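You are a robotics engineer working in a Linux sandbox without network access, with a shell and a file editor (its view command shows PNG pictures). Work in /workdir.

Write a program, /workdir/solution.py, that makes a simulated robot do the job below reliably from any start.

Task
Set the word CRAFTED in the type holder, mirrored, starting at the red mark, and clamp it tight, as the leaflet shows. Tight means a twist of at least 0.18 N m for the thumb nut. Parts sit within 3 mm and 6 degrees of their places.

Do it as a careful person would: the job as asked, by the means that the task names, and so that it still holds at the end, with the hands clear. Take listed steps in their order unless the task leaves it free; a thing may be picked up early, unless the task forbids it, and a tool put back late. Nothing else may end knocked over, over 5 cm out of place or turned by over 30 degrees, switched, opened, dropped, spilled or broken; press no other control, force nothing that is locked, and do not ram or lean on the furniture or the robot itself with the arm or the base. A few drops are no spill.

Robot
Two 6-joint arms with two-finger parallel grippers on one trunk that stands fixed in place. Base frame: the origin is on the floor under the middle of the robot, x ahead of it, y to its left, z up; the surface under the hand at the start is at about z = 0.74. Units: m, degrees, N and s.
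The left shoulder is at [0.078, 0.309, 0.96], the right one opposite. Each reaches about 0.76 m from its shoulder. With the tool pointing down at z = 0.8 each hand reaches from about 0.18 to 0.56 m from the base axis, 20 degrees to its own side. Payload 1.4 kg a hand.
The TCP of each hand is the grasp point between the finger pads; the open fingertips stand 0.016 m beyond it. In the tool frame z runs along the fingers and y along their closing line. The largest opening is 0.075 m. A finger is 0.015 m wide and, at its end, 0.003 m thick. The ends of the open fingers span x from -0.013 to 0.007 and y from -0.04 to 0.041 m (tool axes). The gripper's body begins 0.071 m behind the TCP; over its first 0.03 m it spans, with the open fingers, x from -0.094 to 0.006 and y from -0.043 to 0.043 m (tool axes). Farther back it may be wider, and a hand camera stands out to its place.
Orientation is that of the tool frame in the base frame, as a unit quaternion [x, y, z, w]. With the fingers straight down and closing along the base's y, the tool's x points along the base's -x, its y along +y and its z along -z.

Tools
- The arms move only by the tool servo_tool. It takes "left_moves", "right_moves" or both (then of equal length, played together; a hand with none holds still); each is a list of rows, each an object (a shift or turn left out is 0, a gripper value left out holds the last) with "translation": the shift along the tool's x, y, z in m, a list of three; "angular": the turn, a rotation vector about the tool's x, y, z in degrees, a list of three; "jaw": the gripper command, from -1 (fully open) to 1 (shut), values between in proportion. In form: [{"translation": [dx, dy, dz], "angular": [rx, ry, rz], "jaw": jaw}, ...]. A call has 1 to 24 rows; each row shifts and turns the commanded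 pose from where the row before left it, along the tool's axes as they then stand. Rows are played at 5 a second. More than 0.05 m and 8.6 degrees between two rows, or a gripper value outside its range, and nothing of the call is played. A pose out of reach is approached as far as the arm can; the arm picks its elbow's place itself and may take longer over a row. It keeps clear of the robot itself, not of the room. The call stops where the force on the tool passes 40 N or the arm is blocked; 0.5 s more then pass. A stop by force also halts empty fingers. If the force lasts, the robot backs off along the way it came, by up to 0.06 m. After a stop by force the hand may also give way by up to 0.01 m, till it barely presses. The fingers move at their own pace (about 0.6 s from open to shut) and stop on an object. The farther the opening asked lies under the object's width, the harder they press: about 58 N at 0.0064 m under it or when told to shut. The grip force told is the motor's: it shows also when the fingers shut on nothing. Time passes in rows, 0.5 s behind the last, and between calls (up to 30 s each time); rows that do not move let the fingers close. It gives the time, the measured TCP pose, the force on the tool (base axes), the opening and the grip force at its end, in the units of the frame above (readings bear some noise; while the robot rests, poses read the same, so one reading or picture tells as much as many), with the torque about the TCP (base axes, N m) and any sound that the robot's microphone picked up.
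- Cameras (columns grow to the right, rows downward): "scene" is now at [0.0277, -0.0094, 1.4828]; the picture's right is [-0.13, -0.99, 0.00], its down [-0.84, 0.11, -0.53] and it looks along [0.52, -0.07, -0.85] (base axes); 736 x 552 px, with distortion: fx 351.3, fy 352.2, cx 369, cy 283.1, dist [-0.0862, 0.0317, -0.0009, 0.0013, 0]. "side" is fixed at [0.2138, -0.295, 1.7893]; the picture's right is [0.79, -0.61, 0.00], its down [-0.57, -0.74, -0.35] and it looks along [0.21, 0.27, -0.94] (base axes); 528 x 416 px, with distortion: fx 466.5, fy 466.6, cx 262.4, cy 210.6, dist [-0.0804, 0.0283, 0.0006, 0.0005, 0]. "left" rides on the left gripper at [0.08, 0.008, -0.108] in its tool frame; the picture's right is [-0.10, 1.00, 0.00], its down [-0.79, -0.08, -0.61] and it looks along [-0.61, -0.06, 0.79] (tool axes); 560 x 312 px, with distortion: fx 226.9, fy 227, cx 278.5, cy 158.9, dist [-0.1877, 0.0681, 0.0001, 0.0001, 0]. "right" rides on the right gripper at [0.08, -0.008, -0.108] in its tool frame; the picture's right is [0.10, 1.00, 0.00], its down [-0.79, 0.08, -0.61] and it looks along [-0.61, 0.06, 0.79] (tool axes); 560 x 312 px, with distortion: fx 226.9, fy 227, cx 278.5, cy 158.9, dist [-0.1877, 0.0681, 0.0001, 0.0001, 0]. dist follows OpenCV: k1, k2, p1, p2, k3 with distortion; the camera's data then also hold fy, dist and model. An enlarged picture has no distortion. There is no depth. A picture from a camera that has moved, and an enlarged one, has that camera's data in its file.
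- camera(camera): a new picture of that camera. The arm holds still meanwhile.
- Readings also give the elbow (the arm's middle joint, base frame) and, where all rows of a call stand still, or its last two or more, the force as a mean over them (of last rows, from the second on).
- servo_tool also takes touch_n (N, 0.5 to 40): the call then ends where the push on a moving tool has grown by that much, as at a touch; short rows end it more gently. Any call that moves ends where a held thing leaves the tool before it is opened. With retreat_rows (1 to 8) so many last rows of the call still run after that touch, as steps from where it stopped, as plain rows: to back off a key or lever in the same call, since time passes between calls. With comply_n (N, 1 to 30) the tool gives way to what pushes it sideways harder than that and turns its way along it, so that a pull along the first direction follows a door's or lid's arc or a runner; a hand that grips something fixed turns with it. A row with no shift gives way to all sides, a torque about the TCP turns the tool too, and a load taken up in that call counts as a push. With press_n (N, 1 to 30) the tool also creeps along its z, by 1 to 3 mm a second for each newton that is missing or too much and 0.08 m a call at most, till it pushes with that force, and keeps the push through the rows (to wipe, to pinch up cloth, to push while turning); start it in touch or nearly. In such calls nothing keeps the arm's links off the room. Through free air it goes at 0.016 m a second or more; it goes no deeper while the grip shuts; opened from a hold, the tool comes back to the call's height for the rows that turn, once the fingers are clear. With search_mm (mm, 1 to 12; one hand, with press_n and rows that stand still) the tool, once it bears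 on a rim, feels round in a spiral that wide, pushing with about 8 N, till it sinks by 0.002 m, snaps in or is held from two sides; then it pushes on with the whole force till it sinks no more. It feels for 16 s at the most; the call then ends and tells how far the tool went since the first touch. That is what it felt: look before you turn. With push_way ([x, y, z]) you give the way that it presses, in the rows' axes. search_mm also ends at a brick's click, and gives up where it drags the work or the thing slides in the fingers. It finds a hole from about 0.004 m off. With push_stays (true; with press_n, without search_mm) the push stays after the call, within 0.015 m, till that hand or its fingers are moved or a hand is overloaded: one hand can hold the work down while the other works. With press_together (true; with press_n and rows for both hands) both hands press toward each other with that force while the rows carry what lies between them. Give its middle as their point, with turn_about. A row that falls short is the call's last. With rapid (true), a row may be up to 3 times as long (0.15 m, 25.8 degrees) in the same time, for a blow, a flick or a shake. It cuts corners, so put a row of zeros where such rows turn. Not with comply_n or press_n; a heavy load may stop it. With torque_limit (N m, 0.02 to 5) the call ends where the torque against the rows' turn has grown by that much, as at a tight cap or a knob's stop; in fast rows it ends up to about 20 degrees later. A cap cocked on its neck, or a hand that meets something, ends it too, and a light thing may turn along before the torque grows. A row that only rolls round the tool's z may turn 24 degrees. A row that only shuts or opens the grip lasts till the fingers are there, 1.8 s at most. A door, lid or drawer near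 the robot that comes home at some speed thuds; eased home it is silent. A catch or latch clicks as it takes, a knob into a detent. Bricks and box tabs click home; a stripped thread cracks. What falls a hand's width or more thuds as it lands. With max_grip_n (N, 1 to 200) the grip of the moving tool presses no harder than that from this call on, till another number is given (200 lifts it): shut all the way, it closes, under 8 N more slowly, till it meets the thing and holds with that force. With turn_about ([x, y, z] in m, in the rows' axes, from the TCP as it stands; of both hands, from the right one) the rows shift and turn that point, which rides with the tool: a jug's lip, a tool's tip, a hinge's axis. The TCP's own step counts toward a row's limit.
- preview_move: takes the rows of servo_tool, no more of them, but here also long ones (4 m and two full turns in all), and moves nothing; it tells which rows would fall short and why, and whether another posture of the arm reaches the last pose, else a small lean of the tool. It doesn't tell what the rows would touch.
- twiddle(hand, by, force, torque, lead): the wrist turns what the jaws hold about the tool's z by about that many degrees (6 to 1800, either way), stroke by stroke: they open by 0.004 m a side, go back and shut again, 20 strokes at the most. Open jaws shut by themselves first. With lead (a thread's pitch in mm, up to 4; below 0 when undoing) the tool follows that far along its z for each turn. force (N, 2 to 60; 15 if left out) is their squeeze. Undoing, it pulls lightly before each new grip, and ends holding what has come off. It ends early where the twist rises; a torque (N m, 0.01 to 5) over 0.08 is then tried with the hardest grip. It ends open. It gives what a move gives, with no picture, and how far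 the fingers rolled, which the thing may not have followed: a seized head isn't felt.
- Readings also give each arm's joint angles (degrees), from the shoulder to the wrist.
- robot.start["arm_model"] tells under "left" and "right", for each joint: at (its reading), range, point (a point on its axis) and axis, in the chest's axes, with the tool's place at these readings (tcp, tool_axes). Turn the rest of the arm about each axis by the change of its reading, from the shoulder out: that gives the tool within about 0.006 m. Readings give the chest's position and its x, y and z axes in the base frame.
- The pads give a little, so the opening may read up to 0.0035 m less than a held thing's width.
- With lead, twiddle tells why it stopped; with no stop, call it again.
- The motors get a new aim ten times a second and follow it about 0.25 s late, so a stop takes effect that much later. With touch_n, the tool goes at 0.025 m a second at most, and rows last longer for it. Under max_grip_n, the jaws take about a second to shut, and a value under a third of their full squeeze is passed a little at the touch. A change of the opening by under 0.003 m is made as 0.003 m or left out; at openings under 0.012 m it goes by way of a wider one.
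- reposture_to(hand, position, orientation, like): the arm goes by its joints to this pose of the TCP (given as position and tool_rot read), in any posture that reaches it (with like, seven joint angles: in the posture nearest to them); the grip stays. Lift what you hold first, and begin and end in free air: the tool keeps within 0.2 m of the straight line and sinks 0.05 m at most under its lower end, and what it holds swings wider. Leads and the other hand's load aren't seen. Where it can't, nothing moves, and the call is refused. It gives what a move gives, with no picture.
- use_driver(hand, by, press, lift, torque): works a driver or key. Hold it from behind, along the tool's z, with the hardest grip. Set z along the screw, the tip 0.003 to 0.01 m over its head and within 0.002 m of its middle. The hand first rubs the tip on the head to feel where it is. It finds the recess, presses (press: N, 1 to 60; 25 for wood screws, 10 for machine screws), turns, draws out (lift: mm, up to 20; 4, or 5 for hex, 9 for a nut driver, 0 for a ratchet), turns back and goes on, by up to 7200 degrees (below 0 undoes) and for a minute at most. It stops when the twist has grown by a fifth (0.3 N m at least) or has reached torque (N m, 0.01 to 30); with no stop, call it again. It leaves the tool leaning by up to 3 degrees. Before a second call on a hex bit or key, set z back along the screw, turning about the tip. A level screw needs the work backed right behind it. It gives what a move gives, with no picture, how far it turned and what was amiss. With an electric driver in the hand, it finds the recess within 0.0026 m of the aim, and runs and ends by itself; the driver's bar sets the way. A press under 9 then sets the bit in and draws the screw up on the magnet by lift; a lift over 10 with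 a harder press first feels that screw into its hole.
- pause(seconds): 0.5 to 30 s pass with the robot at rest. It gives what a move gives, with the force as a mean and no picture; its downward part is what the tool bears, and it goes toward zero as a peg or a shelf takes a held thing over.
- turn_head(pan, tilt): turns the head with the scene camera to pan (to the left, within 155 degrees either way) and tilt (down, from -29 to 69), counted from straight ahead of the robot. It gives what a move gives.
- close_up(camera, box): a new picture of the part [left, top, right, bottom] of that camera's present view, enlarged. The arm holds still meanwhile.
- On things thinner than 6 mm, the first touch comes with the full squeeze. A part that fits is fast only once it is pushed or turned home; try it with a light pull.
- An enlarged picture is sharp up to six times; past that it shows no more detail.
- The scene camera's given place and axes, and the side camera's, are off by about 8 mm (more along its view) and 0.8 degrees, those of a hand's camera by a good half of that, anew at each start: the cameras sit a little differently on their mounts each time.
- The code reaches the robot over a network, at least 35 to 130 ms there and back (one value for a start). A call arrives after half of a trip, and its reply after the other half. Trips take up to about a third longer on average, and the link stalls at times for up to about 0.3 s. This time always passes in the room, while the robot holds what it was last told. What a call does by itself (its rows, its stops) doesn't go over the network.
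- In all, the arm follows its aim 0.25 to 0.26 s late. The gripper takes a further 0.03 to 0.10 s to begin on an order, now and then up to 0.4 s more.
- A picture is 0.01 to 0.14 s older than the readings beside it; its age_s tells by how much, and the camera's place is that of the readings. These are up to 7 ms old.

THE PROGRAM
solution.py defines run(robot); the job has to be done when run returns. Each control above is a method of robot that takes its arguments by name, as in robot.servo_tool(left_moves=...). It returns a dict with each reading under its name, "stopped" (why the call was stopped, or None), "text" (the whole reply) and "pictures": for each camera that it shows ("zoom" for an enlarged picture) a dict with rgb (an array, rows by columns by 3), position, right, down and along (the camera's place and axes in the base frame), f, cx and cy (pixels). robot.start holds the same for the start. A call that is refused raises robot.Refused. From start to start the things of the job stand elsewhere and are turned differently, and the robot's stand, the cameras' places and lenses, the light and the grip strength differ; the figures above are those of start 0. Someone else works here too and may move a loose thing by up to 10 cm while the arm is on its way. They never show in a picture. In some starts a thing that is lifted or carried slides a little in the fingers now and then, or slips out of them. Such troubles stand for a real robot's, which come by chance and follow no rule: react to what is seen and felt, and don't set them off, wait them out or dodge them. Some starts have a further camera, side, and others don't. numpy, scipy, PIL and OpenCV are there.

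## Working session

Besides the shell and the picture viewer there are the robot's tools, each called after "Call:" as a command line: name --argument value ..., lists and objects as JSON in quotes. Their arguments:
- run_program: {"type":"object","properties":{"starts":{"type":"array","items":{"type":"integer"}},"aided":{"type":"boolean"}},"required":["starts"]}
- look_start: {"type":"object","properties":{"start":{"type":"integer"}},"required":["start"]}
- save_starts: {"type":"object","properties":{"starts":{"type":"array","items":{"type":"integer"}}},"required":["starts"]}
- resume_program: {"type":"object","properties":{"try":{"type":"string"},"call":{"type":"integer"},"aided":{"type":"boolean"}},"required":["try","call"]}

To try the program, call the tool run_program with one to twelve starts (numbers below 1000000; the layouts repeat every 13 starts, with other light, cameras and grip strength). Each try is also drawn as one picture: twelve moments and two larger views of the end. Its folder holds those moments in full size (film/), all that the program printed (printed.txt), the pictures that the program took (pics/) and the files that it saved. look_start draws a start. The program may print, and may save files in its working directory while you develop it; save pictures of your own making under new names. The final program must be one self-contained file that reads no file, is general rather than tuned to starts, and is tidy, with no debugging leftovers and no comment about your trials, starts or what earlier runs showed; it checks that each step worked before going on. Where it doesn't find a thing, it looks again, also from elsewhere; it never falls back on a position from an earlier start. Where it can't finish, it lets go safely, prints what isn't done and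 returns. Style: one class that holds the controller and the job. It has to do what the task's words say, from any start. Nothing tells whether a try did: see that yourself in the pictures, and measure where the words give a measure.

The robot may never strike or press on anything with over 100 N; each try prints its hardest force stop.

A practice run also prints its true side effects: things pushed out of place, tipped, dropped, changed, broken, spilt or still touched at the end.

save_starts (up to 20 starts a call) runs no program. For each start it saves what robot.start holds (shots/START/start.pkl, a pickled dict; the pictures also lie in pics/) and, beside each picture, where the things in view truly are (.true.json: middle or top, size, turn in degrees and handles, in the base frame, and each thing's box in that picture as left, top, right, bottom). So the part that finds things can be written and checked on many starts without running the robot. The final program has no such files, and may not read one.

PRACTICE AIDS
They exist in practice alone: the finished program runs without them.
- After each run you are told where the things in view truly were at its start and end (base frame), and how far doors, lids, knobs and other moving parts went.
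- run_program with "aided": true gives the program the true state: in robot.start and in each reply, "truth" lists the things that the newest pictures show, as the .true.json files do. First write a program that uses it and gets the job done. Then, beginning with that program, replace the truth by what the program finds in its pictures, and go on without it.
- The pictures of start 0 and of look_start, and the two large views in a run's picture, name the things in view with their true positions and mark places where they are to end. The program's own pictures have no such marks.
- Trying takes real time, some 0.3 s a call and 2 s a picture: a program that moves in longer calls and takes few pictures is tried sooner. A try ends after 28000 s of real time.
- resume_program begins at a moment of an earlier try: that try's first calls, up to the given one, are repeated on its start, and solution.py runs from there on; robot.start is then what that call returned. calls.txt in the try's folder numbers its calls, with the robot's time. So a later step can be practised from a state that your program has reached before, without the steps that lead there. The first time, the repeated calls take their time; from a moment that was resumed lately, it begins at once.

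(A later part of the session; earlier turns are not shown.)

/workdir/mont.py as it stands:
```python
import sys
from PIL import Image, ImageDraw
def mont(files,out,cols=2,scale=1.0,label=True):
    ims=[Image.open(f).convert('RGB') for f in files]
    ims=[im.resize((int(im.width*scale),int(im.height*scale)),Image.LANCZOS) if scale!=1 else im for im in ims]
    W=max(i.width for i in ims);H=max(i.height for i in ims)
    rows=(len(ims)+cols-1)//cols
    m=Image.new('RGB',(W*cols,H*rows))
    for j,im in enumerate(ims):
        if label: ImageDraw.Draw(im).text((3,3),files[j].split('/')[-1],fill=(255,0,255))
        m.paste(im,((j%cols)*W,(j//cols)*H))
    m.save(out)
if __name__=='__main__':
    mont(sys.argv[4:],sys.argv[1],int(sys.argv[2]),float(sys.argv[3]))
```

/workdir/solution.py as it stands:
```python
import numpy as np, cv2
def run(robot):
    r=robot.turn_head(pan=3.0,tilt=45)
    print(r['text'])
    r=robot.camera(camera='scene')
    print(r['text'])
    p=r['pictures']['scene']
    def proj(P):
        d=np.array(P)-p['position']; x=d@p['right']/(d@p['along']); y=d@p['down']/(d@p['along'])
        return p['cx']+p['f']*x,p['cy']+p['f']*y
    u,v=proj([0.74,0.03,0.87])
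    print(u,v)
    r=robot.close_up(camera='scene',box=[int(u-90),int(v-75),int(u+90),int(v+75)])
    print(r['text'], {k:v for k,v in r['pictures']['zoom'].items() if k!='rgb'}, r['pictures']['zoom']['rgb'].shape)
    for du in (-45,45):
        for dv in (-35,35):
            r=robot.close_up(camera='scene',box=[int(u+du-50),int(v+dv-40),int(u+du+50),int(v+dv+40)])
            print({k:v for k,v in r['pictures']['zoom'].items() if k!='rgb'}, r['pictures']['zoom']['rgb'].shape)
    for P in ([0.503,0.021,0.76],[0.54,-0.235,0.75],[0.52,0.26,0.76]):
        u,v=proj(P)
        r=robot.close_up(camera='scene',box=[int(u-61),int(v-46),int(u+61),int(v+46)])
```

View /workdir/pics/m.png

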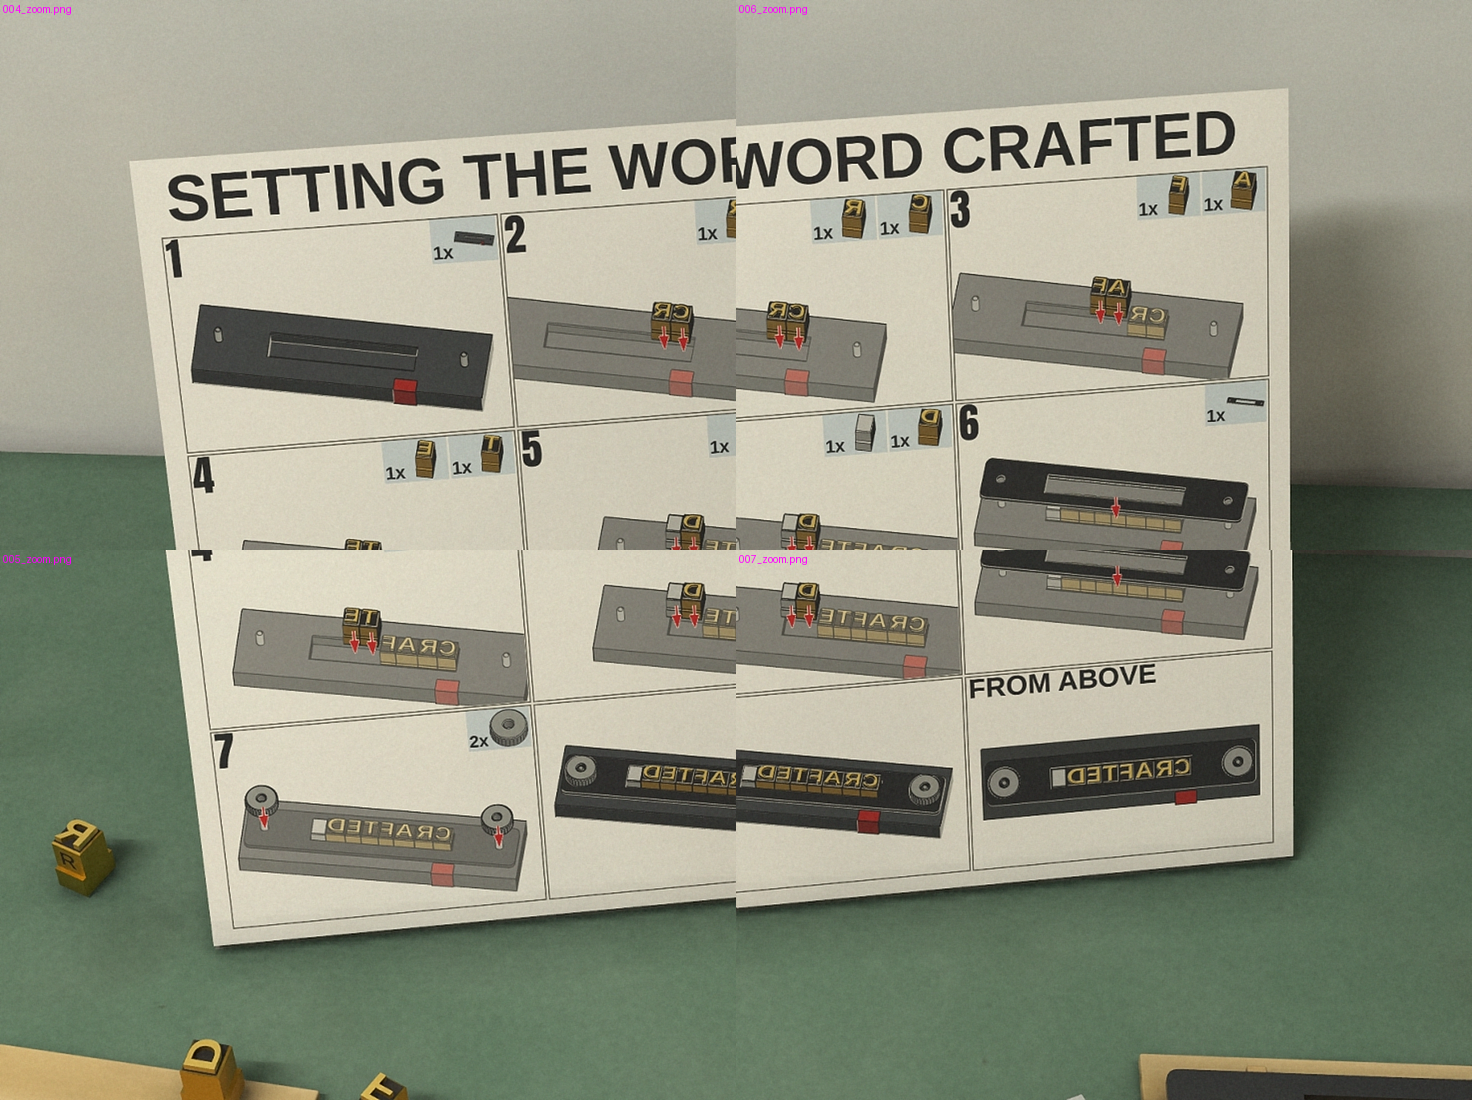

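View /workdir/pics/m2.png

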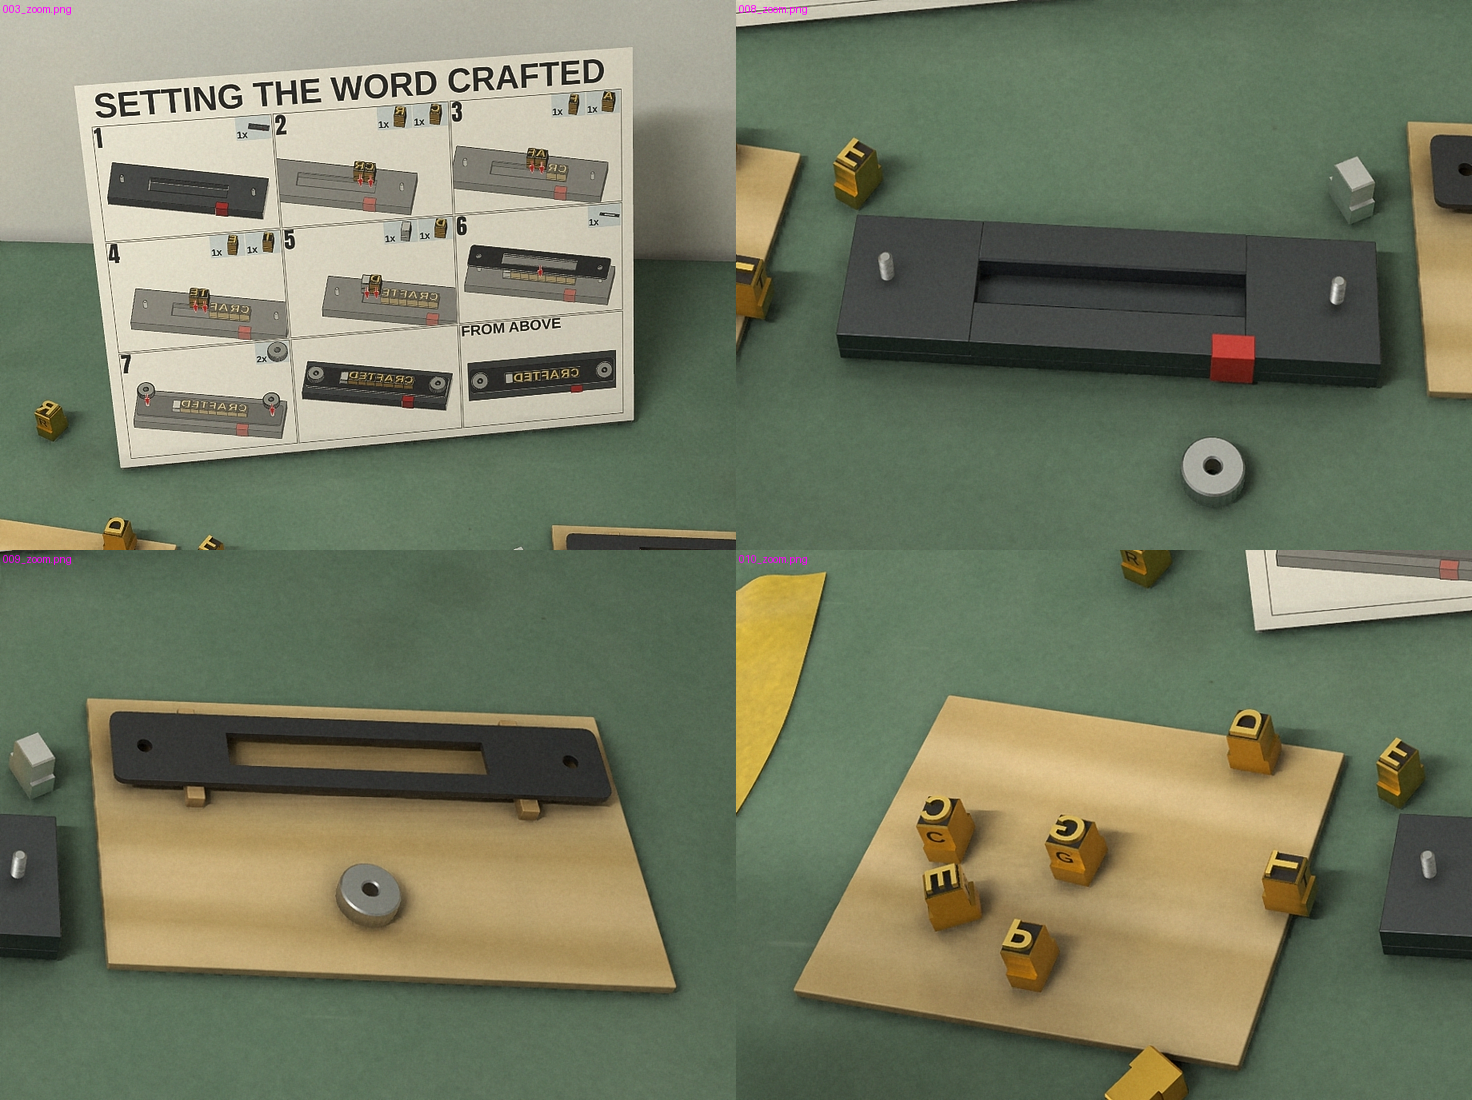

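```bash
cd /workdir; cat > base0.py <<'E'
import numpy as np, cv2, pickle
from scipy.spatial.transform import Rotation as Rot
np.set_printoptions(precision=4,suppress=True,linewidth=170)
def pose(p,R):
    T=np.eye(4);T[:3,:3]=R;T[:3,3]=p;return T
def rx(a): return Rot.from_euler('x',a,degrees=True).as_matrix()
def ry(a): return Rot.from_euler('y',a,degrees=True).as_matrix()
def rz(a): return Rot.from_euler('z',a,degrees=True).as_matrix()
DOWN=np.diag([-1.,1,-1])
def grip(p,yaw=0,tilt=0):
    return pose(p,rz(yaw)@ry(-tilt)@DOWN)
def ik(hand,T):
    b=np.array([0.06,0.3 if hand=='left' else -0.3,0.96])
    x,y,z=T[:3,:3].T
    W=T[:3,3]-0.1663*z-0.044*x-b
    az=np.arctan2(W[1],W[0]); e=np.array([np.cos(az),np.sin(az),0]); n=np.array([-np.sin(az),np.cos(az),0])
    side=np.arcsin(np.clip(z@n,-1,1)); pit=np.arctan2(-z[2],z@e)
    r=np.hypot(W[0],W[1])-0.02-0.074*np.cos(pit); h=W[2]+0.074*np.sin(pit)
    d=np.hypot(r,h); a,c=0.264,0.2523
    ext=d/(a+c)
    ce=np.clip((d*d-a*a-c*c)/(2*a*c),-1,1); el=np.arccos(ce)
    q2=np.arctan2(r,h)-np.arctan2(c*np.sin(el),a+c*np.cos(el))
    q3=el+np.radians(13.76)
    q4=pit-(q2+q3-np.pi/2)
    x0=-np.sin(pit)*e-np.cos(pit)*np.array([0,0,1.])
    roll=np.arctan2(np.cross(x0,x)@z,x0@x)
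    return np.degrees([az,q2,q3,q4,side,roll]),ext
class B:
    def __init__(s,robot):
        s.r=robot; s.last=robot.start; s.cmd={h:s.T(h) for h in ('left','right')}; s.log=[]
    def T(s,h): return pose(s.last[h+'_position'],Rot.from_quat(s.last[h+'_tool_rot']).as_matrix())
    def call(s,name,**k):
        r=getattr(s.r,name)(**k)
        if 'left_position' in r: s.last=r
        return r
    def rows(s,A,Bt,step=0.03,ang=8.0,jaw=None,nmin=1):
        rv=Rot.from_matrix(A[:3,:3].T@Bt[:3,:3]).as_rotvec(); d=Bt[:3,3]-A[:3,3]
        n=int(max(nmin,np.ceil(np.linalg.norm(d)/step),np.ceil(np.degrees(np.linalg.norm(rv))/ang)))
        out=[]
        for i in range(n):
            R=A[:3,:3]@Rot.from_rotvec(rv*i/n).as_matrix()
            row={'translation':(R.T@d/n).tolist(),'angular':np.degrees(rv/n).tolist()}
            if jaw is not None: row['jaw']=jaw
            out.append(row)
        return out
    def move(s,h,Tt,step=0.03,ang=8.0,jaw=None,frm=None,hold=0,**k):
        rows=s.rows(s.cmd[h] if frm is None else frm,Tt,step,ang,jaw)+[{} if jaw is None else {'jaw':jaw}]*hold
        for i in range(0,len(rows),24):
            r=s.call('servo_tool',**{h+'_moves':rows[i:i+24]},**k)
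            if r['stopped']: print('stopped',r['stopped']); break
        s.cmd[h]=Tt
        return r
    def err(s,h,Tt=None):
        Tt=s.cmd[h] if Tt is None else Tt
        T=s.T(h); return np.round(np.r_[(T[:3,3]-Tt[:3,3])*1e3,np.degrees(Rot.from_matrix(T[:3,:3]@Tt[:3,:3].T).as_rotvec())],2)
    def shot(s,cam,box=None,tag=''):
        r=s.r.camera(camera=cam) if box is None else s.r.close_up(camera=cam,box=[float(b) for b in box])
        p=r['pictures'][cam if box is None else 'zoom']
        s.log.append(dict(tag=tag,cam=cam,box=box,pic=p,read={k:v for k,v in s.last.items() if k not in('pictures','arm_model')},truth=r.get('truth')))
        return p
    def save(s): pickle.dump(s.log,open('log.pkl','wb'))
E
cat > exp.py <<'E'
def run(robot):
    b=B(robot)
    h='right'
    T0=grip([0.40,-0.15,0.88],0,10)
    r=b.move(h,T0); print(r['text']); print(list(r), list(r['pictures']))
    print(b.err(h), ik(h,b.T(h)))
    for i in range(3):
        b.move(h,T0); print('zero',b.err(h),b.last['t'])
    for ax in range(3):
        for d in [1,1,1,1,1,1,-1,-1,-1,-1,-1,-1,-1,-1,-1,-1,1,1,1,1]:
            T=b.cmd[h].copy(); T[ax,3]+=d*0.001
            b.move(h,T); print(ax,np.round((T[:3,3]-T0[:3,3])*1e3,1),b.err(h,T0),b.last[h+'_ft_force'])
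    b.move(h,grip([0.45,-0.03,0.83],0,15)); print(b.err(h))
    b.shot(h); b.shot(h,[140,78,420,234]); b.shot('scene')
    b.move(h,b.cmd[h],jaw=0.5); print(b.last['text'])
    b.shot(h); b.shot(h,[210,117,350,195]); 
    b.move(h,b.cmd[h],jaw=1); print(b.last[h+'_gripper_width'])
    b.shot(h,[210,117,350,195]); 
    r=b.call('preview_move',right_moves=[{'translation':[-0.3,0,0]}]); print(r['text'], list(r))
    b.save()
E
cat base0.py exp.py > solution.py
```

```text
(no output)
```

Call:
run_program --starts '[2]' --aided true

```text
start 2: the program ran to its end; ended at 58 s after 74 calls; force stops 0; side effects: none; picture: runs/003_start2/film.png
truly, at the start (base frame, m): type holder middle [0.503, 0.021, 0.758], turned -91.0 degrees; brass letter c middle [0.519, 0.34, 0.761], turned -93.0 degrees; brass letter r middle [0.691, 0.289, 0.755], turned -115.0 degrees; brass letter a middle [0.404, 0.225, 0.748], turned -109.0 degrees; brass letter f middle [0.563, 0.14, 0.755], turned 61.0 degrees; brass letter t middle [0.498, 0.18, 0.761], turned -8.0 degrees; brass letter e middle [0.485, 0.327, 0.761], turned 22.0 degrees; brass letter d middle [0.573, 0.21, 0.761], turned 172.0 degrees; blank spacer middle [0.566, -0.086, 0.752], turned -63.0 degrees; clamp plate middle [0.575, -0.235, 0.756], turned -90.0 degrees; thumb nut middle [0.505, -0.23, 0.751], turned 90.0 degrees; thumb nut middle [0.43, -0.024, 0.745], turned 42.0 degrees; brass letter p middle [0.459, 0.285, 0.761], turned 81.0 degrees; yellow duster middle [0.541, 0.534, 0.75], its own corners [[0.682, 0.457, 0.741], [0.616, 0.642, 0.741], [0.437, 0.636, 0.743], [0.431, 0.46, 0.741]], 58% lying open; brass letter g middle [0.512, 0.278, 0.761], turned -102.0 degrees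; clamp plate board middle [0.54, -0.235, 0.747], turned -90.0 degrees
truly, at the end (base frame, m): type holder middle [0.503, 0.021, 0.758], turned -91.0 degrees; brass letter c middle [0.519, 0.34, 0.761], turned -93.0 degrees; brass letter r middle [0.691, 0.289, 0.755], turned -115.0 degrees; brass letter a middle [0.404, 0.225, 0.748], turned -109.0 degrees; brass letter f middle [0.563, 0.14, 0.755], turned 61.0 degrees; brass letter t middle [0.498, 0.18, 0.761], turned -8.0 degrees; brass letter e middle [0.485, 0.327, 0.761], turned 22.0 degrees; brass letter d middle [0.573, 0.21, 0.761], turned 172.0 degrees; blank spacer middle [0.566, -0.086, 0.752], turned -63.0 degrees; clamp plate middle [0.575, -0.235, 0.756], turned -90.0 degrees; thumb nut middle [0.505, -0.23, 0.751], turned 90.0 degrees; thumb nut middle [0.43, -0.024, 0.745], turned 42.0 degrees; clamp plate board middle [0.54, -0.235, 0.747], turned -90.0 degrees; brass letter p middle [0.459, 0.285, 0.761], turned 81.0 degrees; brass letter g middle [0.512, 0.278, 0.761], turned -102.0 degrees; letter board middle [0.512, 0.278, 0.743], turned -97.0 degrees
]
2 [0. 0. 2.] [-4.8   0.1   1.2   0.1   1.17  0.12] [-2.4, -0.6, -1.5]
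2 [0. 0. 3.] [-4.7  -0.1   1.2   0.11  1.17  0.01] [-2.8, -1.7, -0.5]
2 [0. 0. 4.] [-4.6  -0.2   1.3   0.11  1.17  0.01] [-1.3, -0.3, -0.6]
2 [0. 0. 5.] [-4.5  -0.1   1.4   0.23  1.05  0.02] [-1.2, -0.3, -0.3]
2 [0. 0. 6.] [-4.5   0.    1.5   0.23  1.05  0.02] [-2.0, -0.6, -1.5]
2 [0. 0. 5.] [-4.6   0.4   1.5   0.22  1.05  0.13] [-1.7, -1.0, -0.6]
2 [0. 0. 4.] [-4.3   0.1   1.6   0.22  1.05  0.13] [-3.3, -1.6, -1.9]
2 [0. 0. 3.] [-4.1   0.1   1.6   0.23  1.05  0.02] [-3.6, -1.0, -1.4]
2 [0. 0. 2.] [-4.1   0.1   1.7   0.23  1.05  0.02] [-2.5, -1.6, -0.8]
2 [0. 0. 1.] [-4.1   0.1   1.7   0.23  1.05  0.02] [-1.3, -0.7, 0.0]
2 [0. 0. 0.] [-4.   -0.1   1.6   0.23  1.05  0.02] [0.9, 0.9, 1.1]
2 [ 0.  0. -1.] [-4.    0.    1.6   0.23  1.05  0.02] [-1.0, 0.4, 0.4]
2 [ 0.  0. -2.] [-4.    0.    1.6   0.23  1.05  0.02] [-0.5, 0.2, 1.3]
2 [ 0.  0. -3.] [-3.4   0.4   1.3   0.23  0.94  0.02] [1.2, -0.3, 0.9]
2 [ 0.  0. -4.] [-2.8   1.2   1.6   0.33  0.71  0.14] [2.0, 1.1, 1.0]
2 [ 0.  0. -3.] [-2.6   1.1   1.6   0.34  0.71  0.03] [1.5, 0.6, 1.3]
2 [ 0.  0. -2.] [-2.6   0.9   1.6   0.34  0.71  0.03] [2.0, -0.4, 1.3]
2 [ 0.  0. -1.] [-2.6   0.9   1.5   0.34  0.71  0.03] [1.6, 1.3, 0.4]
2 [0. 0. 0.] [-2.6   0.8   1.5   0.34  0.71  0.03] [1.2, 0.8, 0.7]
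[-7.2  -3.9   6.    0.46  1.11  0.87]
t: 56.4
left_position: [0.2354, 0.4896, 0.9589]
left_tool_rot: [-0.007, 1.0, -0.002, -0.016]
left_ft_force: [-1.1, 0.1, 0.0]
left_mean force: [-0.15, 0.24, -0.01]
left_torque: [-0.01, 0.01, 0.0]
left_gripper_width: 0.075
left_gripper_force: 0.0
left_joint angles: [-40.3, 5.6, 0.0, 103.9, 72.0, 91.0, -39.4]
left_elbow: [0.095, 0.3292, 1.223]
right_position: [0.4443, -0.0334, 0.8369]
right_tool_rot: [-0.004, 0.992, 0.005, 0.124]
right_ft_force: [-6.8, -5.1, -0.4]
right_mean force: [-6.68, -5.13, 0.15]
right_torque: [0.03, 0.06, 0.09]
right_gripper_width: 0.0191
right_gripper_force: 0.1
right_joint angles: [34.5, 45.6, 0.0, 72.7, 49.6, 97.6, 33.2]
right_elbow: [0.2318, -0.1822, 1.1449]
right joints allow a turn about the tool's z of: [80.0, -160.0]
chest position: [0.0, -0.0, 0.96]
chest axes: [[1.0, 0.0, 0.0], [0.0, 1.0, 0.0], [0.0, 0.0, 1.0]]
head pan, tilt: [3.4, 61.4]
0.0
right hand would fall short: row 1 (row 1: the arm can't take that pose from this posture; short by 0.225 m and 0.0 degrees; no clear posture reaches the last pose from here) ['stopped', 'text', 'right hand would fall short', 'truth', 'pictures']
```

```bash
cd /workdir; sed -n '1,75p' runs/003_start2/printed.txt | grep -v '^left_' | cut -c1-200; ls runs/003_start2 runs/003_start2/pics; P=runs/003_start2/pics; python3 mont.py pics/m.png 3 1 $(ls $P/*.png | tail -6)
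```

```text
t: 2.8
right_position: [0.3904, -0.1534, 0.8832]
right_tool_rot: [-0.011, 0.997, 0.003, 0.072]
right_ft_force: [-5.3, -2.7, 0.0]
right_torque: [0.01, 0.12, 0.03]
right_gripper_width: 0.075
right_gripper_force: 0.1
right_joint angles: [22.7, 24.1, 0.0, 96.5, 51.5, 92.7, 21.2]
right_elbow: [0.1781, -0.2511, 1.2008]
right joints allow a turn about the tool's z of: [90.0, -150.0]
chest position: [0.0, -0.0, 0.96]
chest axes: [[1.0, 0.0, 0.0], [0.0, 1.0, 0.0], [0.0, 0.0, 1.0]]
head pan, tilt: [3.4, 61.4]
['stopped', 'text', 't', 'left_position', 'left_tool_rot', 'left_ft_force', 'left_torque', 'left_gripper_width', 'left_gripper_force', 'left_joint angles', 'left_elbow', 'right_position', 'right_tool_
[-9.6  -3.4   3.2   0.23  1.74  1.29] (array([22.6802, 24.147 , 96.5469, 51.5143, -2.7733, 21.227 ]), np.float64(0.7503361207028397))
zero [-8.2  -3.2   3.5   0.06  1.4   0.58] 3.6
zero [-8.1  -3.2   3.5   0.06  1.4   0.58] 4.4
zero [-8.   -3.1   3.6   0.06  1.4   0.58] 5.2
0 [1. 0. 0.] [-7.9  -3.1   3.6   0.06  1.4   0.58] [-5.1, -2.2, 0.4]
0 [2. 0. 0.] [-7.8  -3.4   2.9  -0.04  1.51  0.46] [-5.6, -2.3, -0.5]
0 [3. 0. 0.] [-5.2  -2.7   3.6   0.07  1.28  0.47] [-5.5, -2.7, 0.2]
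0 [4. 0. 0.] [-5.1  -2.6   3.6   0.19  1.28  0.48] [-5.7, -3.5, -0.3]
0 [5. 0. 0.] [-3.5  -1.9   4.    0.19  1.17  0.48] [-5.7, -3.0, -0.7]
0 [6. 0. 0.] [-2.4  -1.7   3.8   0.2   1.17  0.36] [-6.2, -2.1, -0.2]
0 [5. 0. 0.] [-2.3  -1.6   3.8   0.2   1.17  0.36] [-6.0, -2.6, -0.7]
0 [4. 0. 0.] [-2.5  -1.3   3.8   0.19  1.05  0.48] [-3.5, -2.3, -0.2]
0 [3. 0. 0.] [-2.4  -1.4   3.8   0.19  1.05  0.48] [-1.8, -1.4, 1.4]
0 [2. 0. 0.] [-2.4  -1.4   3.8   0.19  1.05  0.48] [-2.3, -0.8, 0.0]
0 [1. 0. 0.] [-2.4  -1.3   3.8   0.19  1.05  0.48] [-2.5, -0.6, 1.1]
0 [0. 0. 0.] [-2.5  -1.1   3.8   0.3   1.05  0.49] [-0.2, -0.3, 0.2]
0 [-1.  0.  0.] [-2.2  -0.7   3.7   0.3   0.94  0.49] [3.2, 1.1, 1.1]
0 [-2.  0.  0.] [-2.7  -0.8   3.    0.3   0.94  0.49] [2.8, 0.7, 1.8]
0 [-3.  0.  0.] [-3.2  -1.    2.5   0.3   0.94  0.49] [3.7, 1.0, 2.2]
0 [-4.  0.  0.] [-5.2  -1.7   1.2   0.08  1.28  0.35] [4.8, 0.7, 1.3]
0 [-3.  0.  0.] [-5.2  -1.7   1.2   0.08  1.28  0.35] [3.1, -0.3, -0.1]
0 [-2.  0.  0.] [-5.2  -1.6   1.2   0.08  1.28  0.35] [1.1, 0.0, 0.8]
0 [-1.  0.  0.] [-5.2  -1.6   1.2   0.08  1.28  0.35] [0.8, 1.0, 0.2]
0 [0. 0. 0.] [-5.2  -1.6   1.2   0.08  1.28  0.35] [-0.3, -0.9, -0.5]
1 [0. 1. 0.] [-5.1  -1.5   1.2   0.08  1.28  0.35] [-1.4, -2.1, 0.0]
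1 [0. 2. 0.] [-5.1  -1.3   1.2   0.08  1.28  0.35] [-1.9, -1.6, -0.3]
1 [0. 3. 0.] [-5.1  -1.    1.    0.08  1.28  0.35] [-1.4, -1.9, 0.0]
1 [0. 4. 0.] [-5.4  -0.2   1.2   0.08  1.28  0.35] [-2.1, -1.6, -0.6]
1 [0. 5. 0.] [-5.8   1.4   1.1   0.08  1.28  0.35] [-2.8, -2.4, -0.1]
1 [0. 6. 0.] [-5.8   1.6   1.1   0.2   1.28  0.36] [-2.8, -2.2, 0.1]
1 [0. 5. 0.] [-5.7   1.6   1.2   0.2   1.28  0.36] [-2.7, -2.3, -0.2]
1 [0. 4. 0.] [-5.7   1.6   1.2   0.2   1.17  0.36] [-1.4, -0.4, -0.5]
1 [0. 3. 0.] [-5.4   1.2   1.2   0.21  1.17  0.25] [-3.1, -0.8, 0.0]
1 [0. 2. 0.] [-5.3   1.1   1.2   0.21  1.17  0.25] [-1.7, -1.1, -0.5]
1 [0. 1. 0.] [-5.2   0.7   1.2   0.22  1.17  0.13] [-0.5, -0.6, 0.7]
1 [0. 0. 0.] [-5.1   0.2   1.2   0.22  1.17  0.13] [0.6, 0.2, 0.6]
1 [ 0. -1.  0.] [-5.    0.    1.2   0.23  1.17  0.02] [0.4, -0.7, 0.4]
1 [ 0. -2.  0.] [-5.    0.    1.2   0.23  1.17  0.02] [-0.6, 1.6, 1.5]
1 [ 0. -3.  0.] [-4.9  -0.2   1.2   0.11  1.17  0.01] [1.2, 1.0, 0.7]
1 [ 0. -4.  0.] [-4.9  -0.3   1.1   0.11  1.17  0.01] [1.6, 1.5, 0.7]
1 [ 0. -3.  0.] [-4.8  -0.6   1.2   0.11  1.17  0.01] [1.8, 2.1, -0.2]
1 [ 0. -2.  0.] [-4.7  -0.6   1.2   0.11  1.17  0.01] [0.3, 1.1, 0.1]
1 [ 0. -1.  0.] [-4.7  -0.6   1.2   0.11  1.17  0.01] [-1.5, -0.7, 0.0]
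1 [0. 0. 0.] [-4.7  -0.4   1.2   0.11  1.17  0.01] [-0.4, -0.4, 0.6]
2 [0. 0. 1.] [-4.7  -0.3   1.2   0.11  1.17  0.01] [-1.4, -0.7, 0.3]
2 [0. 0. 2.] [-4.8   0.1   1.2   0.1   1.17  0.12] [-2.4, -0.6, -1.5]
2 [0. 0. 3.] [-4.7  -0.1   1.2   0.11  1.17  0.01] [-2.8, -1.7, -0.5]
2 [0. 0. 4.] [-4.6  -0.2   1.3   0.11  1.17  0.01] [-1.3, -0.3, -0.6]
2 [0. 0. 5.] [-4.5  -0.1   1.4   0.23  1.05  0.02] [-1.2, -0.3, -0.3]
2 [0. 0. 6.] [-4.5   0.    1.5   0.23  1.05  0.02] [-2.0, -0.6, -1.5]
2 [0. 0. 5.] [-4.6   0.4   1.5   0.22  1.05  0.13] [-1.7, -1.0, -0.6]
2 [0. 0. 4.] [-4.3   0.1   1.6   0.22  1.05  0.13] [-3.3, -1.6, -1.9]
2 [0. 0. 3.] [-4.1   0.1   1.6   0.23  1.05  0.02] [-3.6, -1.0, -1.4]
runs/003_start2:
calls.txt
film
film.png
log.pkl
pics
printed.txt
solution.py

runs/003_start2/pics:
000_left.json
000_left.png
000_right.json
000_right.png
000_scene.json
000_scene.png
000_side.json
000_side.png
075_right.json
075_right.png
076_zoom.json
076_zoom.png
077_scene.json
077_scene.png
079_right.json
079_right.png
080_zoom.json
080_zoom.png
082_zoom.json
082_zoom.png
```

View /workdir/pics/m.png

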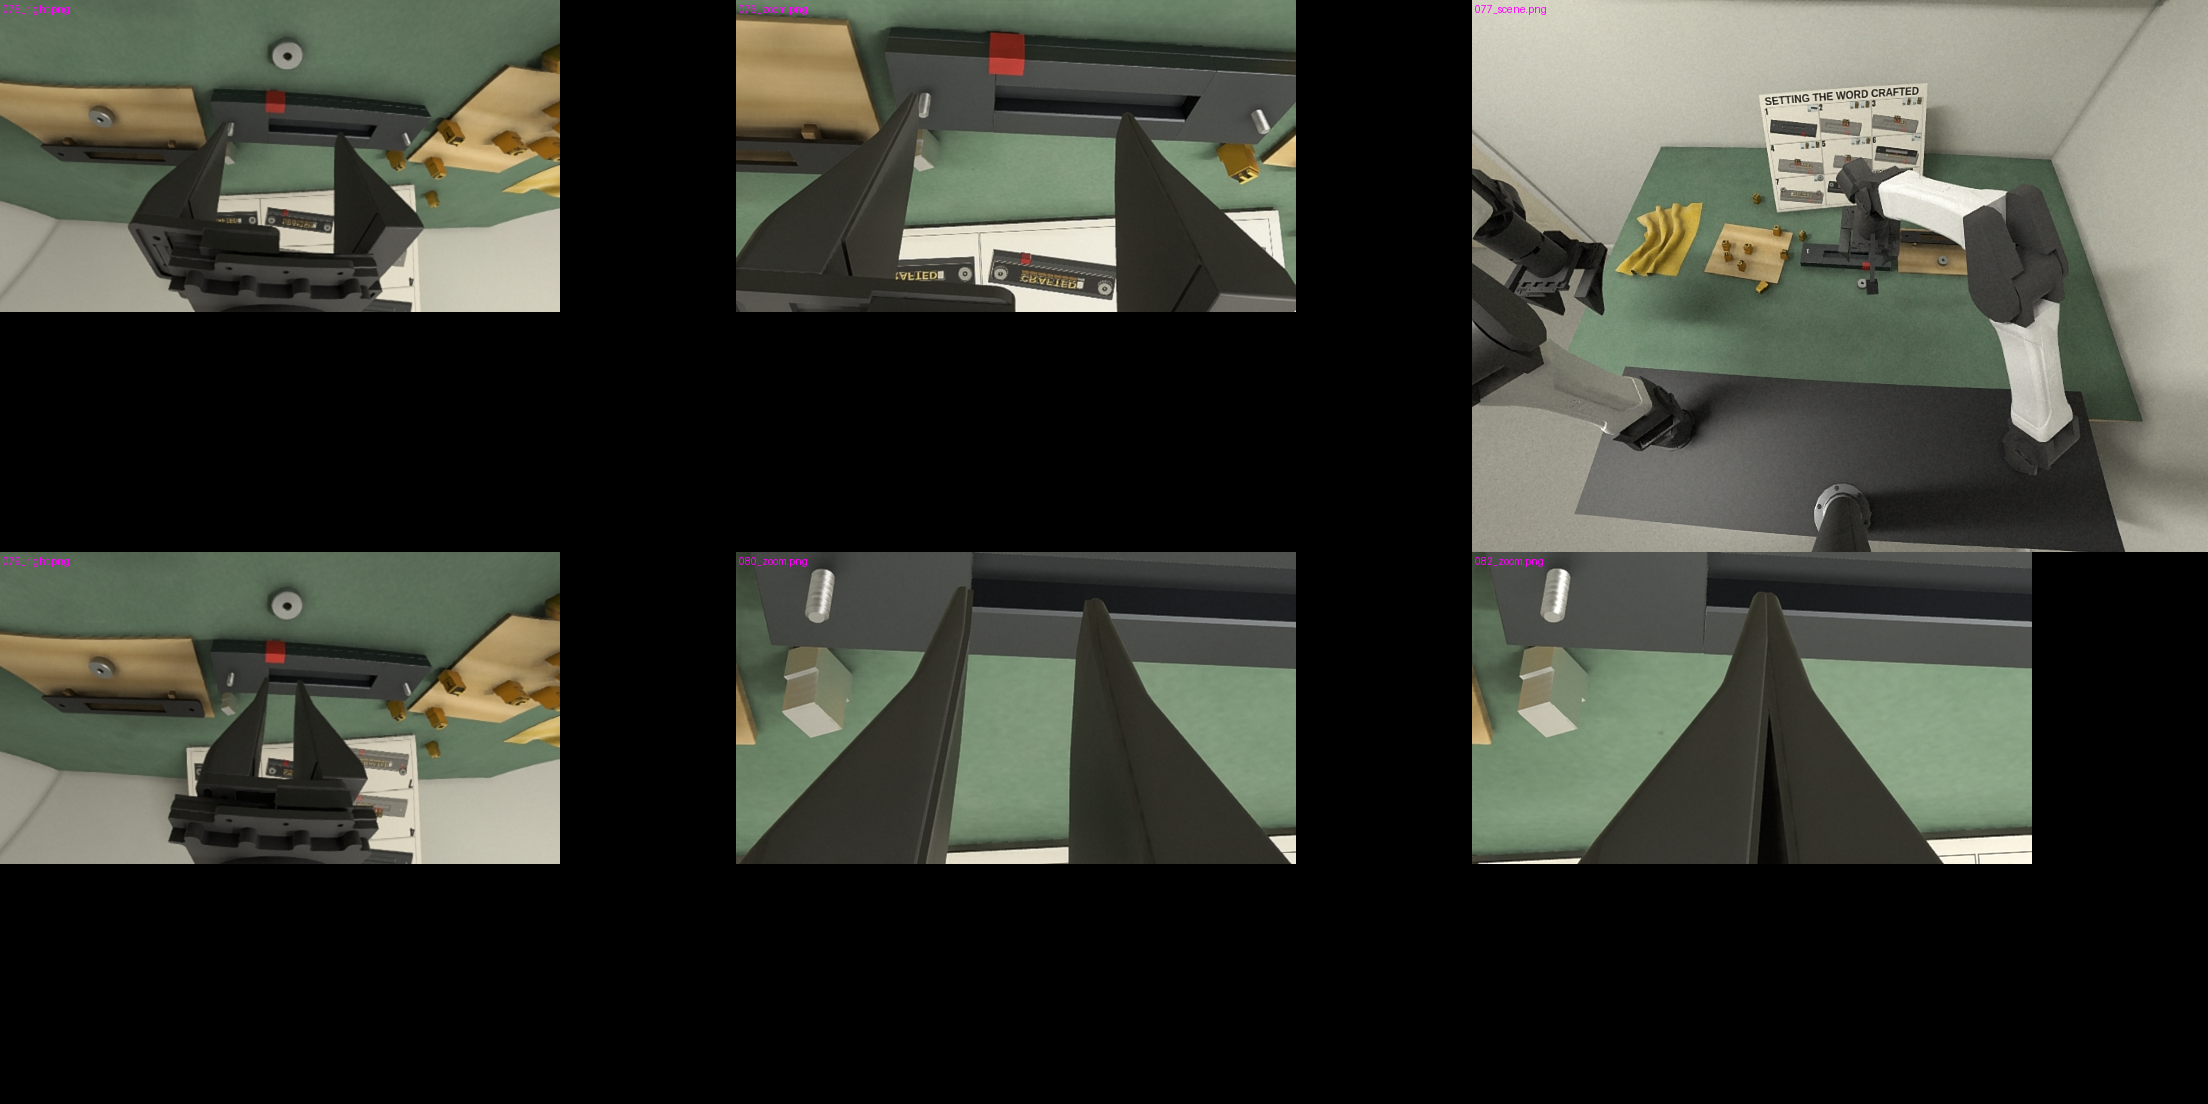

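```bash
cd /workdir; cat >> base0.py <<'E'
def fk(hand,q):
    az,q2,q3,q4,side,roll=np.radians(q)
    b=np.array([0.06,0.3 if hand=='left' else -0.3,0.96])
    e=np.array([np.cos(az),np.sin(az),0]); n=np.array([-np.sin(az),np.cos(az),0]); up=np.array([0,0,1.])
    a3=q2+q3-np.radians(13.76); pit=q2+q3-np.pi/2+q4
    d=np.cos(pit)*e-np.sin(pit)*up; x0=-np.sin(pit)*e-np.cos(pit)*up
    W=b+(0.02+0.264*np.sin(q2)+0.2523*np.sin(a3))*e+(0.264*np.cos(q2)+0.2523*np.cos(a3))*up+0.074*d
    z=np.cos(side)*d+np.sin(side)*n; x=np.cos(roll)*x0+np.sin(roll)*np.cross(z,x0)
    return pose(W+0.1663*z+0.044*x,np.c_[x,np.cross(z,x),z])
def cam_of(h,T):
    s=1 if h=='left' else -1
    return T[:3,3]+T[:3,:3]@[0.08,0.008*s,-0.108]
def zoom_at(b,cam,P,z=6,tag=''):
    p=b.ref[cam]
    d=np.array(P)-p['position']; x=d@p['right']/(d@p['along']); y=d@p['down']/(d@p['along'])
    r2=x*x+y*y; k=1+p['dist'][0]*r2+p['dist'][1]*r2*r2
    u,v=p['cx']+p['f']*x*k,p['cy']+p['fy']*y*k
    H,W=p['rgb'].shape[:2]; w,hh=W/z/2,H/z/2
    u=np.clip(u,w,W-w);v=np.clip(v,hh,H-hh)
    return b.shot(cam,[u-w,v-hh,u+w,v+hh],tag)
E
cat > exp.py <<'E'
def run(robot):
    b=B(robot); b.ref={}
    h='right'
    T0=grip([0.47,-0.15,0.84],0,15)
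    b.move(h,T0); q0=ik(h,T0)[0]; print(fk(h,q0)-T0)
    rec=[]
    for j in range(6):
        q=q0.copy()
        st=0.15 if j<3 else 0.3
        for d in [1]*12+[-1]*24+[1]*12:
            q[j]+=d*st
            b.move(h,fk(h,q)); rec.append(np.r_[j,q,ik(h,b.T(h))[0],b.last['right_joint angles'],b.last['right_ft_force'],b.last['right_torque']])
    np.save('sweep.npy',np.array(rec))
    hc=np.array([0.503,0.021,0.758])
    # holder views
    for k,(p,yaw,t) in enumerate([([0.50,-0.04,0.80],0,20),([0.50,0.0,0.84],20,25),([0.47,-0.03,0.82],70,20),([0.44,-0.03,0.86],-40,5)]):
        T=grip(p,yaw,t); print(ik(h,T)); b.move(h,T,hold=2); print(b.err(h))
        b.ref[h]=b.shot(h,tag=f'v{k}')
        b.shot(h,[60,0,500,245],tag=f'v{k}')
        if k==0:
            for dy in (-0.097,-0.05,0.0,0.05,0.097): zoom_at(b,h,hc+[0,dy,0.003],5,f'v{k}')
            zoom_at(b,h,[0.566,-0.086,0.752],6,'sp'); zoom_at(b,h,[0.43,-0.024,0.745],6,'nut')
    T=grip([0.56,-0.235,0.81],0,25); b.move(h,grip([0.45,-0.2,0.86],0,10)); b.move(h,T,hold=2)
    b.ref[h]=b.shot(h,tag='pl'); b.shot(h,[60,0,500,245],tag='pl')
    for dy in (-0.097,-0.05,0.05,0.097): zoom_at(b,h,[0.575,-0.235+dy,0.758],5,'pl')
    b.move(h,grip([0.3,-0.35,0.93],0,0))
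    h='left'
    b.move(h,grip([0.45,0.3,0.86],0,10))
    for k,(p,yaw,t,L) in enumerate([([0.50,0.31,0.81],0,15,[[0.519,0.34,0.761],[0.485,0.327,0.761],[0.512,0.278,0.761],[0.459,0.285,0.761]]),
        ([0.50,0.19,0.81],-20,20,[[0.498,0.18,0.761],[0.573,0.21,0.761],[0.563,0.14,0.755]]),([0.41,0.225,0.80],-20,0,[[0.404,0.225,0.748]]),([0.41,0.225,0.80],70,0,[[0.404,0.225,0.748]])]):
        T=grip(p,yaw,t); print(ik(h,T)); b.move(h,T,hold=2); print(b.err(h))
        b.ref[h]=b.shot(h,tag=f'l{k}')
        for P in L: zoom_at(b,h,P,4,f'l{k}')
    b.save()
E
cat base0.py exp.py > solution.py
```

```text
(no output)
```

Call:
run_program --starts '[2]'

```text
start 2: the program ran to its end; ended at 265 s after 335 calls; force stops 0; side effects: none; picture: runs/004_start2/film.png
truly, at the start (base frame, m): type holder middle [0.503, 0.021, 0.758], turned -91.0 degrees; brass letter c middle [0.519, 0.34, 0.761], turned -93.0 degrees; brass letter r middle [0.691, 0.289, 0.755], turned -115.0 degrees; brass letter a middle [0.404, 0.225, 0.748], turned -109.0 degrees; brass letter f middle [0.563, 0.14, 0.755], turned 61.0 degrees; brass letter t middle [0.498, 0.18, 0.761], turned -8.0 degrees; brass letter e middle [0.485, 0.327, 0.761], turned 22.0 degrees; brass letter d middle [0.573, 0.21, 0.761], turned 172.0 degrees; blank spacer middle [0.566, -0.086, 0.752], turned -63.0 degrees; clamp plate middle [0.575, -0.235, 0.756], turned -90.0 degrees; thumb nut middle [0.505, -0.23, 0.751], turned 90.0 degrees; thumb nut middle [0.43, -0.024, 0.745], turned 42.0 degrees; brass letter p middle [0.459, 0.285, 0.761], turned 81.0 degrees; yellow duster middle [0.541, 0.534, 0.75], its own corners [[0.682, 0.457, 0.741], [0.616, 0.642, 0.741], [0.437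, 0.636, 0.743], [0.431, 0.46, 0.741]], 58% lying open; brass letter g middle [0.512, 0.278, 0.761], turned -102.0 degrees; clamp plate board middle [0.54, -0.235, 0.747], turned -90.0 degrees
truly, at the end (base frame, m): type holder middle [0.503, 0.021, 0.758], turned -91.0 degrees; brass letter c middle [0.519, 0.34, 0.761], turned -93.0 degrees; brass letter r middle [0.691, 0.289, 0.755], turned -115.0 degrees; brass letter a middle [0.404, 0.225, 0.748], turned -109.0 degrees; brass letter f middle [0.563, 0.14, 0.755], turned 61.0 degrees; brass letter t middle [0.498, 0.18, 0.761], turned -8.0 degrees; brass letter e middle [0.485, 0.327, 0.761], turned 22.0 degrees; brass letter d middle [0.573, 0.21, 0.761], turned 172.0 degrees; blank spacer middle [0.566, -0.086, 0.752], turned -63.0 degrees; clamp plate middle [0.575, -0.235, 0.756], turned -90.0 degrees; thumb nut middle [0.505, -0.23, 0.751], turned 90.0 degrees; thumb nut middle [0.43, -0.024, 0.745], turned 42.0 degrees; brass letter p middle [0.459, 0.285, 0.761], turned 81.0 degrees; brass letter g middle [0.512, 0.278, 0.761], turned -102.0 degrees; letter board middle [0.512, 0.278, 0.743], turned -97.0 degrees; clamp plate board middle [0.54, -0.235, 0.747], turned -90.0 degrees
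[[ 0. -0.  0.  0.]
 [-0. -0.  0. -0.]
 [ 0.  0.  0. -0.]
 [ 0.  0.  0.  0.]]
(array([ 31.4887,  54.2089,  66.2276,  42.3206, -10.291 ,  29.9243]), np.float64(0.897053853815571))
[ 1.8   0.5   6.9   1.05 -0.04  0.65]
(array([35.1413, 51.046 , 63.955 , 40.7656, -6.3377, 13.7794]), np.float64(0.9056384350239098))
[ -5.7  -12.9  -21.8   -2.57   2.82  -1.69]
(array([ 32.2567,  48.1815,  72.5381,  43.2239,  12.0848, -36.0326]), np.float64(0.8713784982232284))
[  2.9    3.6  -14.    -0.77  -0.29  -0.59]
(array([31.9639, 49.7695, 60.1414, 68.5375, -4.7537, 71.8995]), np.float64(0.9192425254845735))
[ -4.4    3.   -12.4    0.02   1.23   1.18]
(array([ 1.3036, 40.6221, 88.2014, 36.1802, -0.3374,  1.2592]), np.float64(0.796429467786659))
[-4.2  -4.6   7.5   0.13  0.64 -0.1 ]
(array([-13.8252,  39.3637,  91.0557,  29.6875,  -2.1083,   5.805 ]), np.float64(0.781127347731093))
[0.9  1.2  2.   0.65 0.16 1.29]
(array([-12.9582,  38.2767,  95.6927,  46.0306,   0.    ,   7.0418]), np.float64(0.7552407696535455))
[ 5.5  -7.4  -4.6  -1.04 -0.63  0.53]
(array([ -5.2672,  31.8644, 106.6747,  41.461 ,   0.    , -75.2672]), np.float64(0.6890901977004484))
[-4.7  -3.5  -8.6  -0.74  1.86 -1.19]
```

```bash
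cd /workdir; python3 -c "import matplotlib" ; cat > plot.py <<'E'
import numpy as np, cv2
def plot(series,W=420,H=300,title='',dots=True):
    im=np.full((H,W,3),255,np.uint8)
    X=np.concatenate([np.asarray(s[0],float) for s in series]);Y=np.concatenate([np.asarray(s[1],float) for s in series])
    x0,x1,y0,y1=X.min(),X.max()+1e-9,Y.min(),Y.max()+1e-9
    cols=[(200,0,0),(0,0,220),(0,150,0),(0,150,200),(150,0,150),(0,0,0)]
    for k,(x,y) in enumerate(series):
        P=np.c_[45+(np.asarray(x)-x0)/(x1-x0)*(W-55),H-20-(np.asarray(y)-y0)/(y1-y0)*(H-40)].astype(np.int32)
        cv2.polylines(im,[P],False,cols[k%6],1,cv2.LINE_AA)
        if dots:
            for p in P: cv2.circle(im,tuple(map(int,p)),2,cols[k%6],-1)
    for t,p in ((f'{y1:.2f}',(0,25)),(f'{y0:.2f}',(0,H-20)),(f'{x0:.2f}',(40,H-4)),(f'{x1:.2f}',(W-50,H-4)),(title,(80,14))):
        cv2.putText(im,t,p,0,0.4,(0,0,0),1,cv2.LINE_AA)
    return im
def grid(ims,cols,out=None):
    H=max(i.shape[0] for i in ims);W=max(i.shape[1] for i in ims)
    rows=(len(ims)+cols-1)//cols; m=np.zeros((rows*H,cols*W,3),np.uint8)
    for j,i in enumerate(ims):
        if i.ndim==2: i=np.dstack([i]*3)
        m[j//cols*H:j//cols*H+i.shape[0],j%cols*W:j%cols*W+i.shape[1]]=i
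    if out: cv2.imwrite(out,m)
    return m
E
python3 -c "
from plot import *
r=np.load('runs/004_start2/sweep.npy')
ims=[]
for j in range(6):
    s=r[r[:,0]==j]; q0=r[47,1+j]
    ims.append(plot([(s[:,1+j]-q0,s[:,7+j]-q0),(s[:,1+j]-q0,s[:,1+j]-q0)],title=f'j{j+1}'))
grid(ims,3,'pics/m.png')
"; ls runs/004_start2/pics | grep png | tr '\n' ' '
```

```text
000_left.png 000_right.png 000_scene.png 000_side.png 324_right.png 325_zoom.png 326_zoom.png 327_zoom.png 328_zoom.png 329_zoom.png 330_zoom.png 331_zoom.png 332_zoom.png 335_right.png 336_zoom.png 338_right.png 339_zoom.png 341_right.png 342_zoom.png 345_right.png 346_zoom.png 347_zoom.png 348_zoom.png 349_zoom.png 350_zoom.png 355_left.png 356_zoom.png 357_zoom.png 358_zoom.png 359_zoom.png 361_left.png 362_zoom.png 363_zoom.png 364_zoom.png 366_left.png 367_zoom.png 369_left.png 370_zoom.png Traceback (most recent call last):
  File "<string>", line 1, in <module>
    import matplotlib
ModuleNotFoundError: No module named 'matplotlib'
```

View /workdir/pics/m.png

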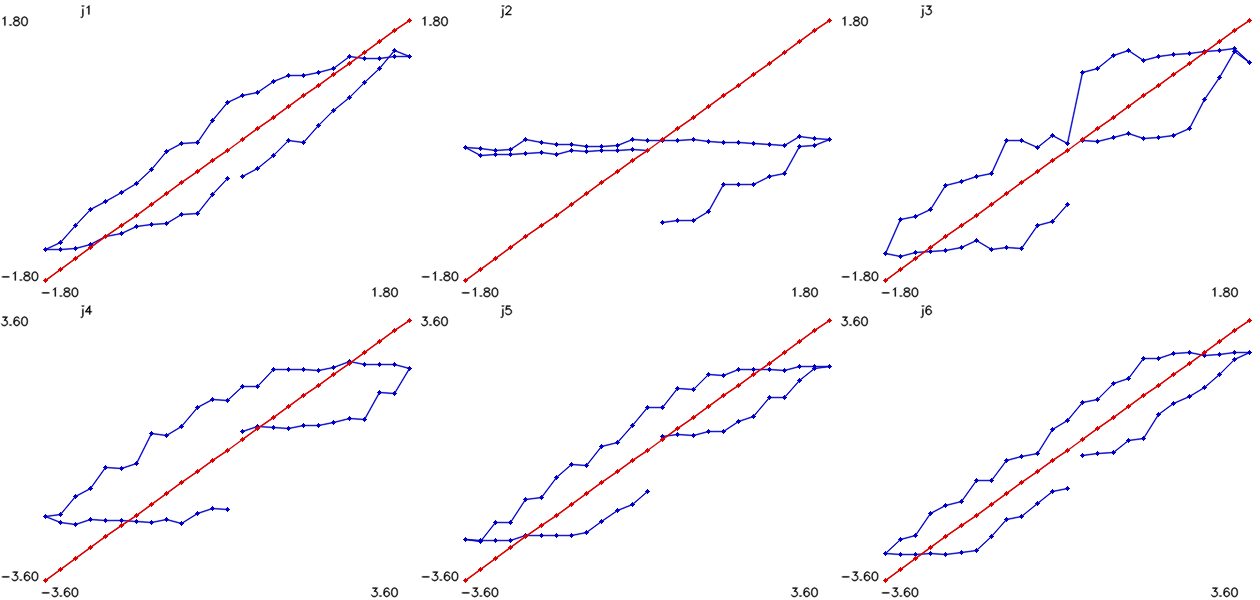

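```bash
cd /workdir; P=runs/004_start2/pics; python3 mont.py pics/m.png 3 1 $P/32[5-9]_zoom.png $P/33[0-2]_zoom.png $P/336_zoom.png $P/339_zoom.png $P/342_zoom.png $P/346_zoom.png;  python3 mont.py pics/m2.png 3 1 $P/34[7-9]_zoom.png $P/35[06-9]_zoom.png $P/36[2-7]_zoom.png $P/370_zoom.png
```

```text
(no output)
```

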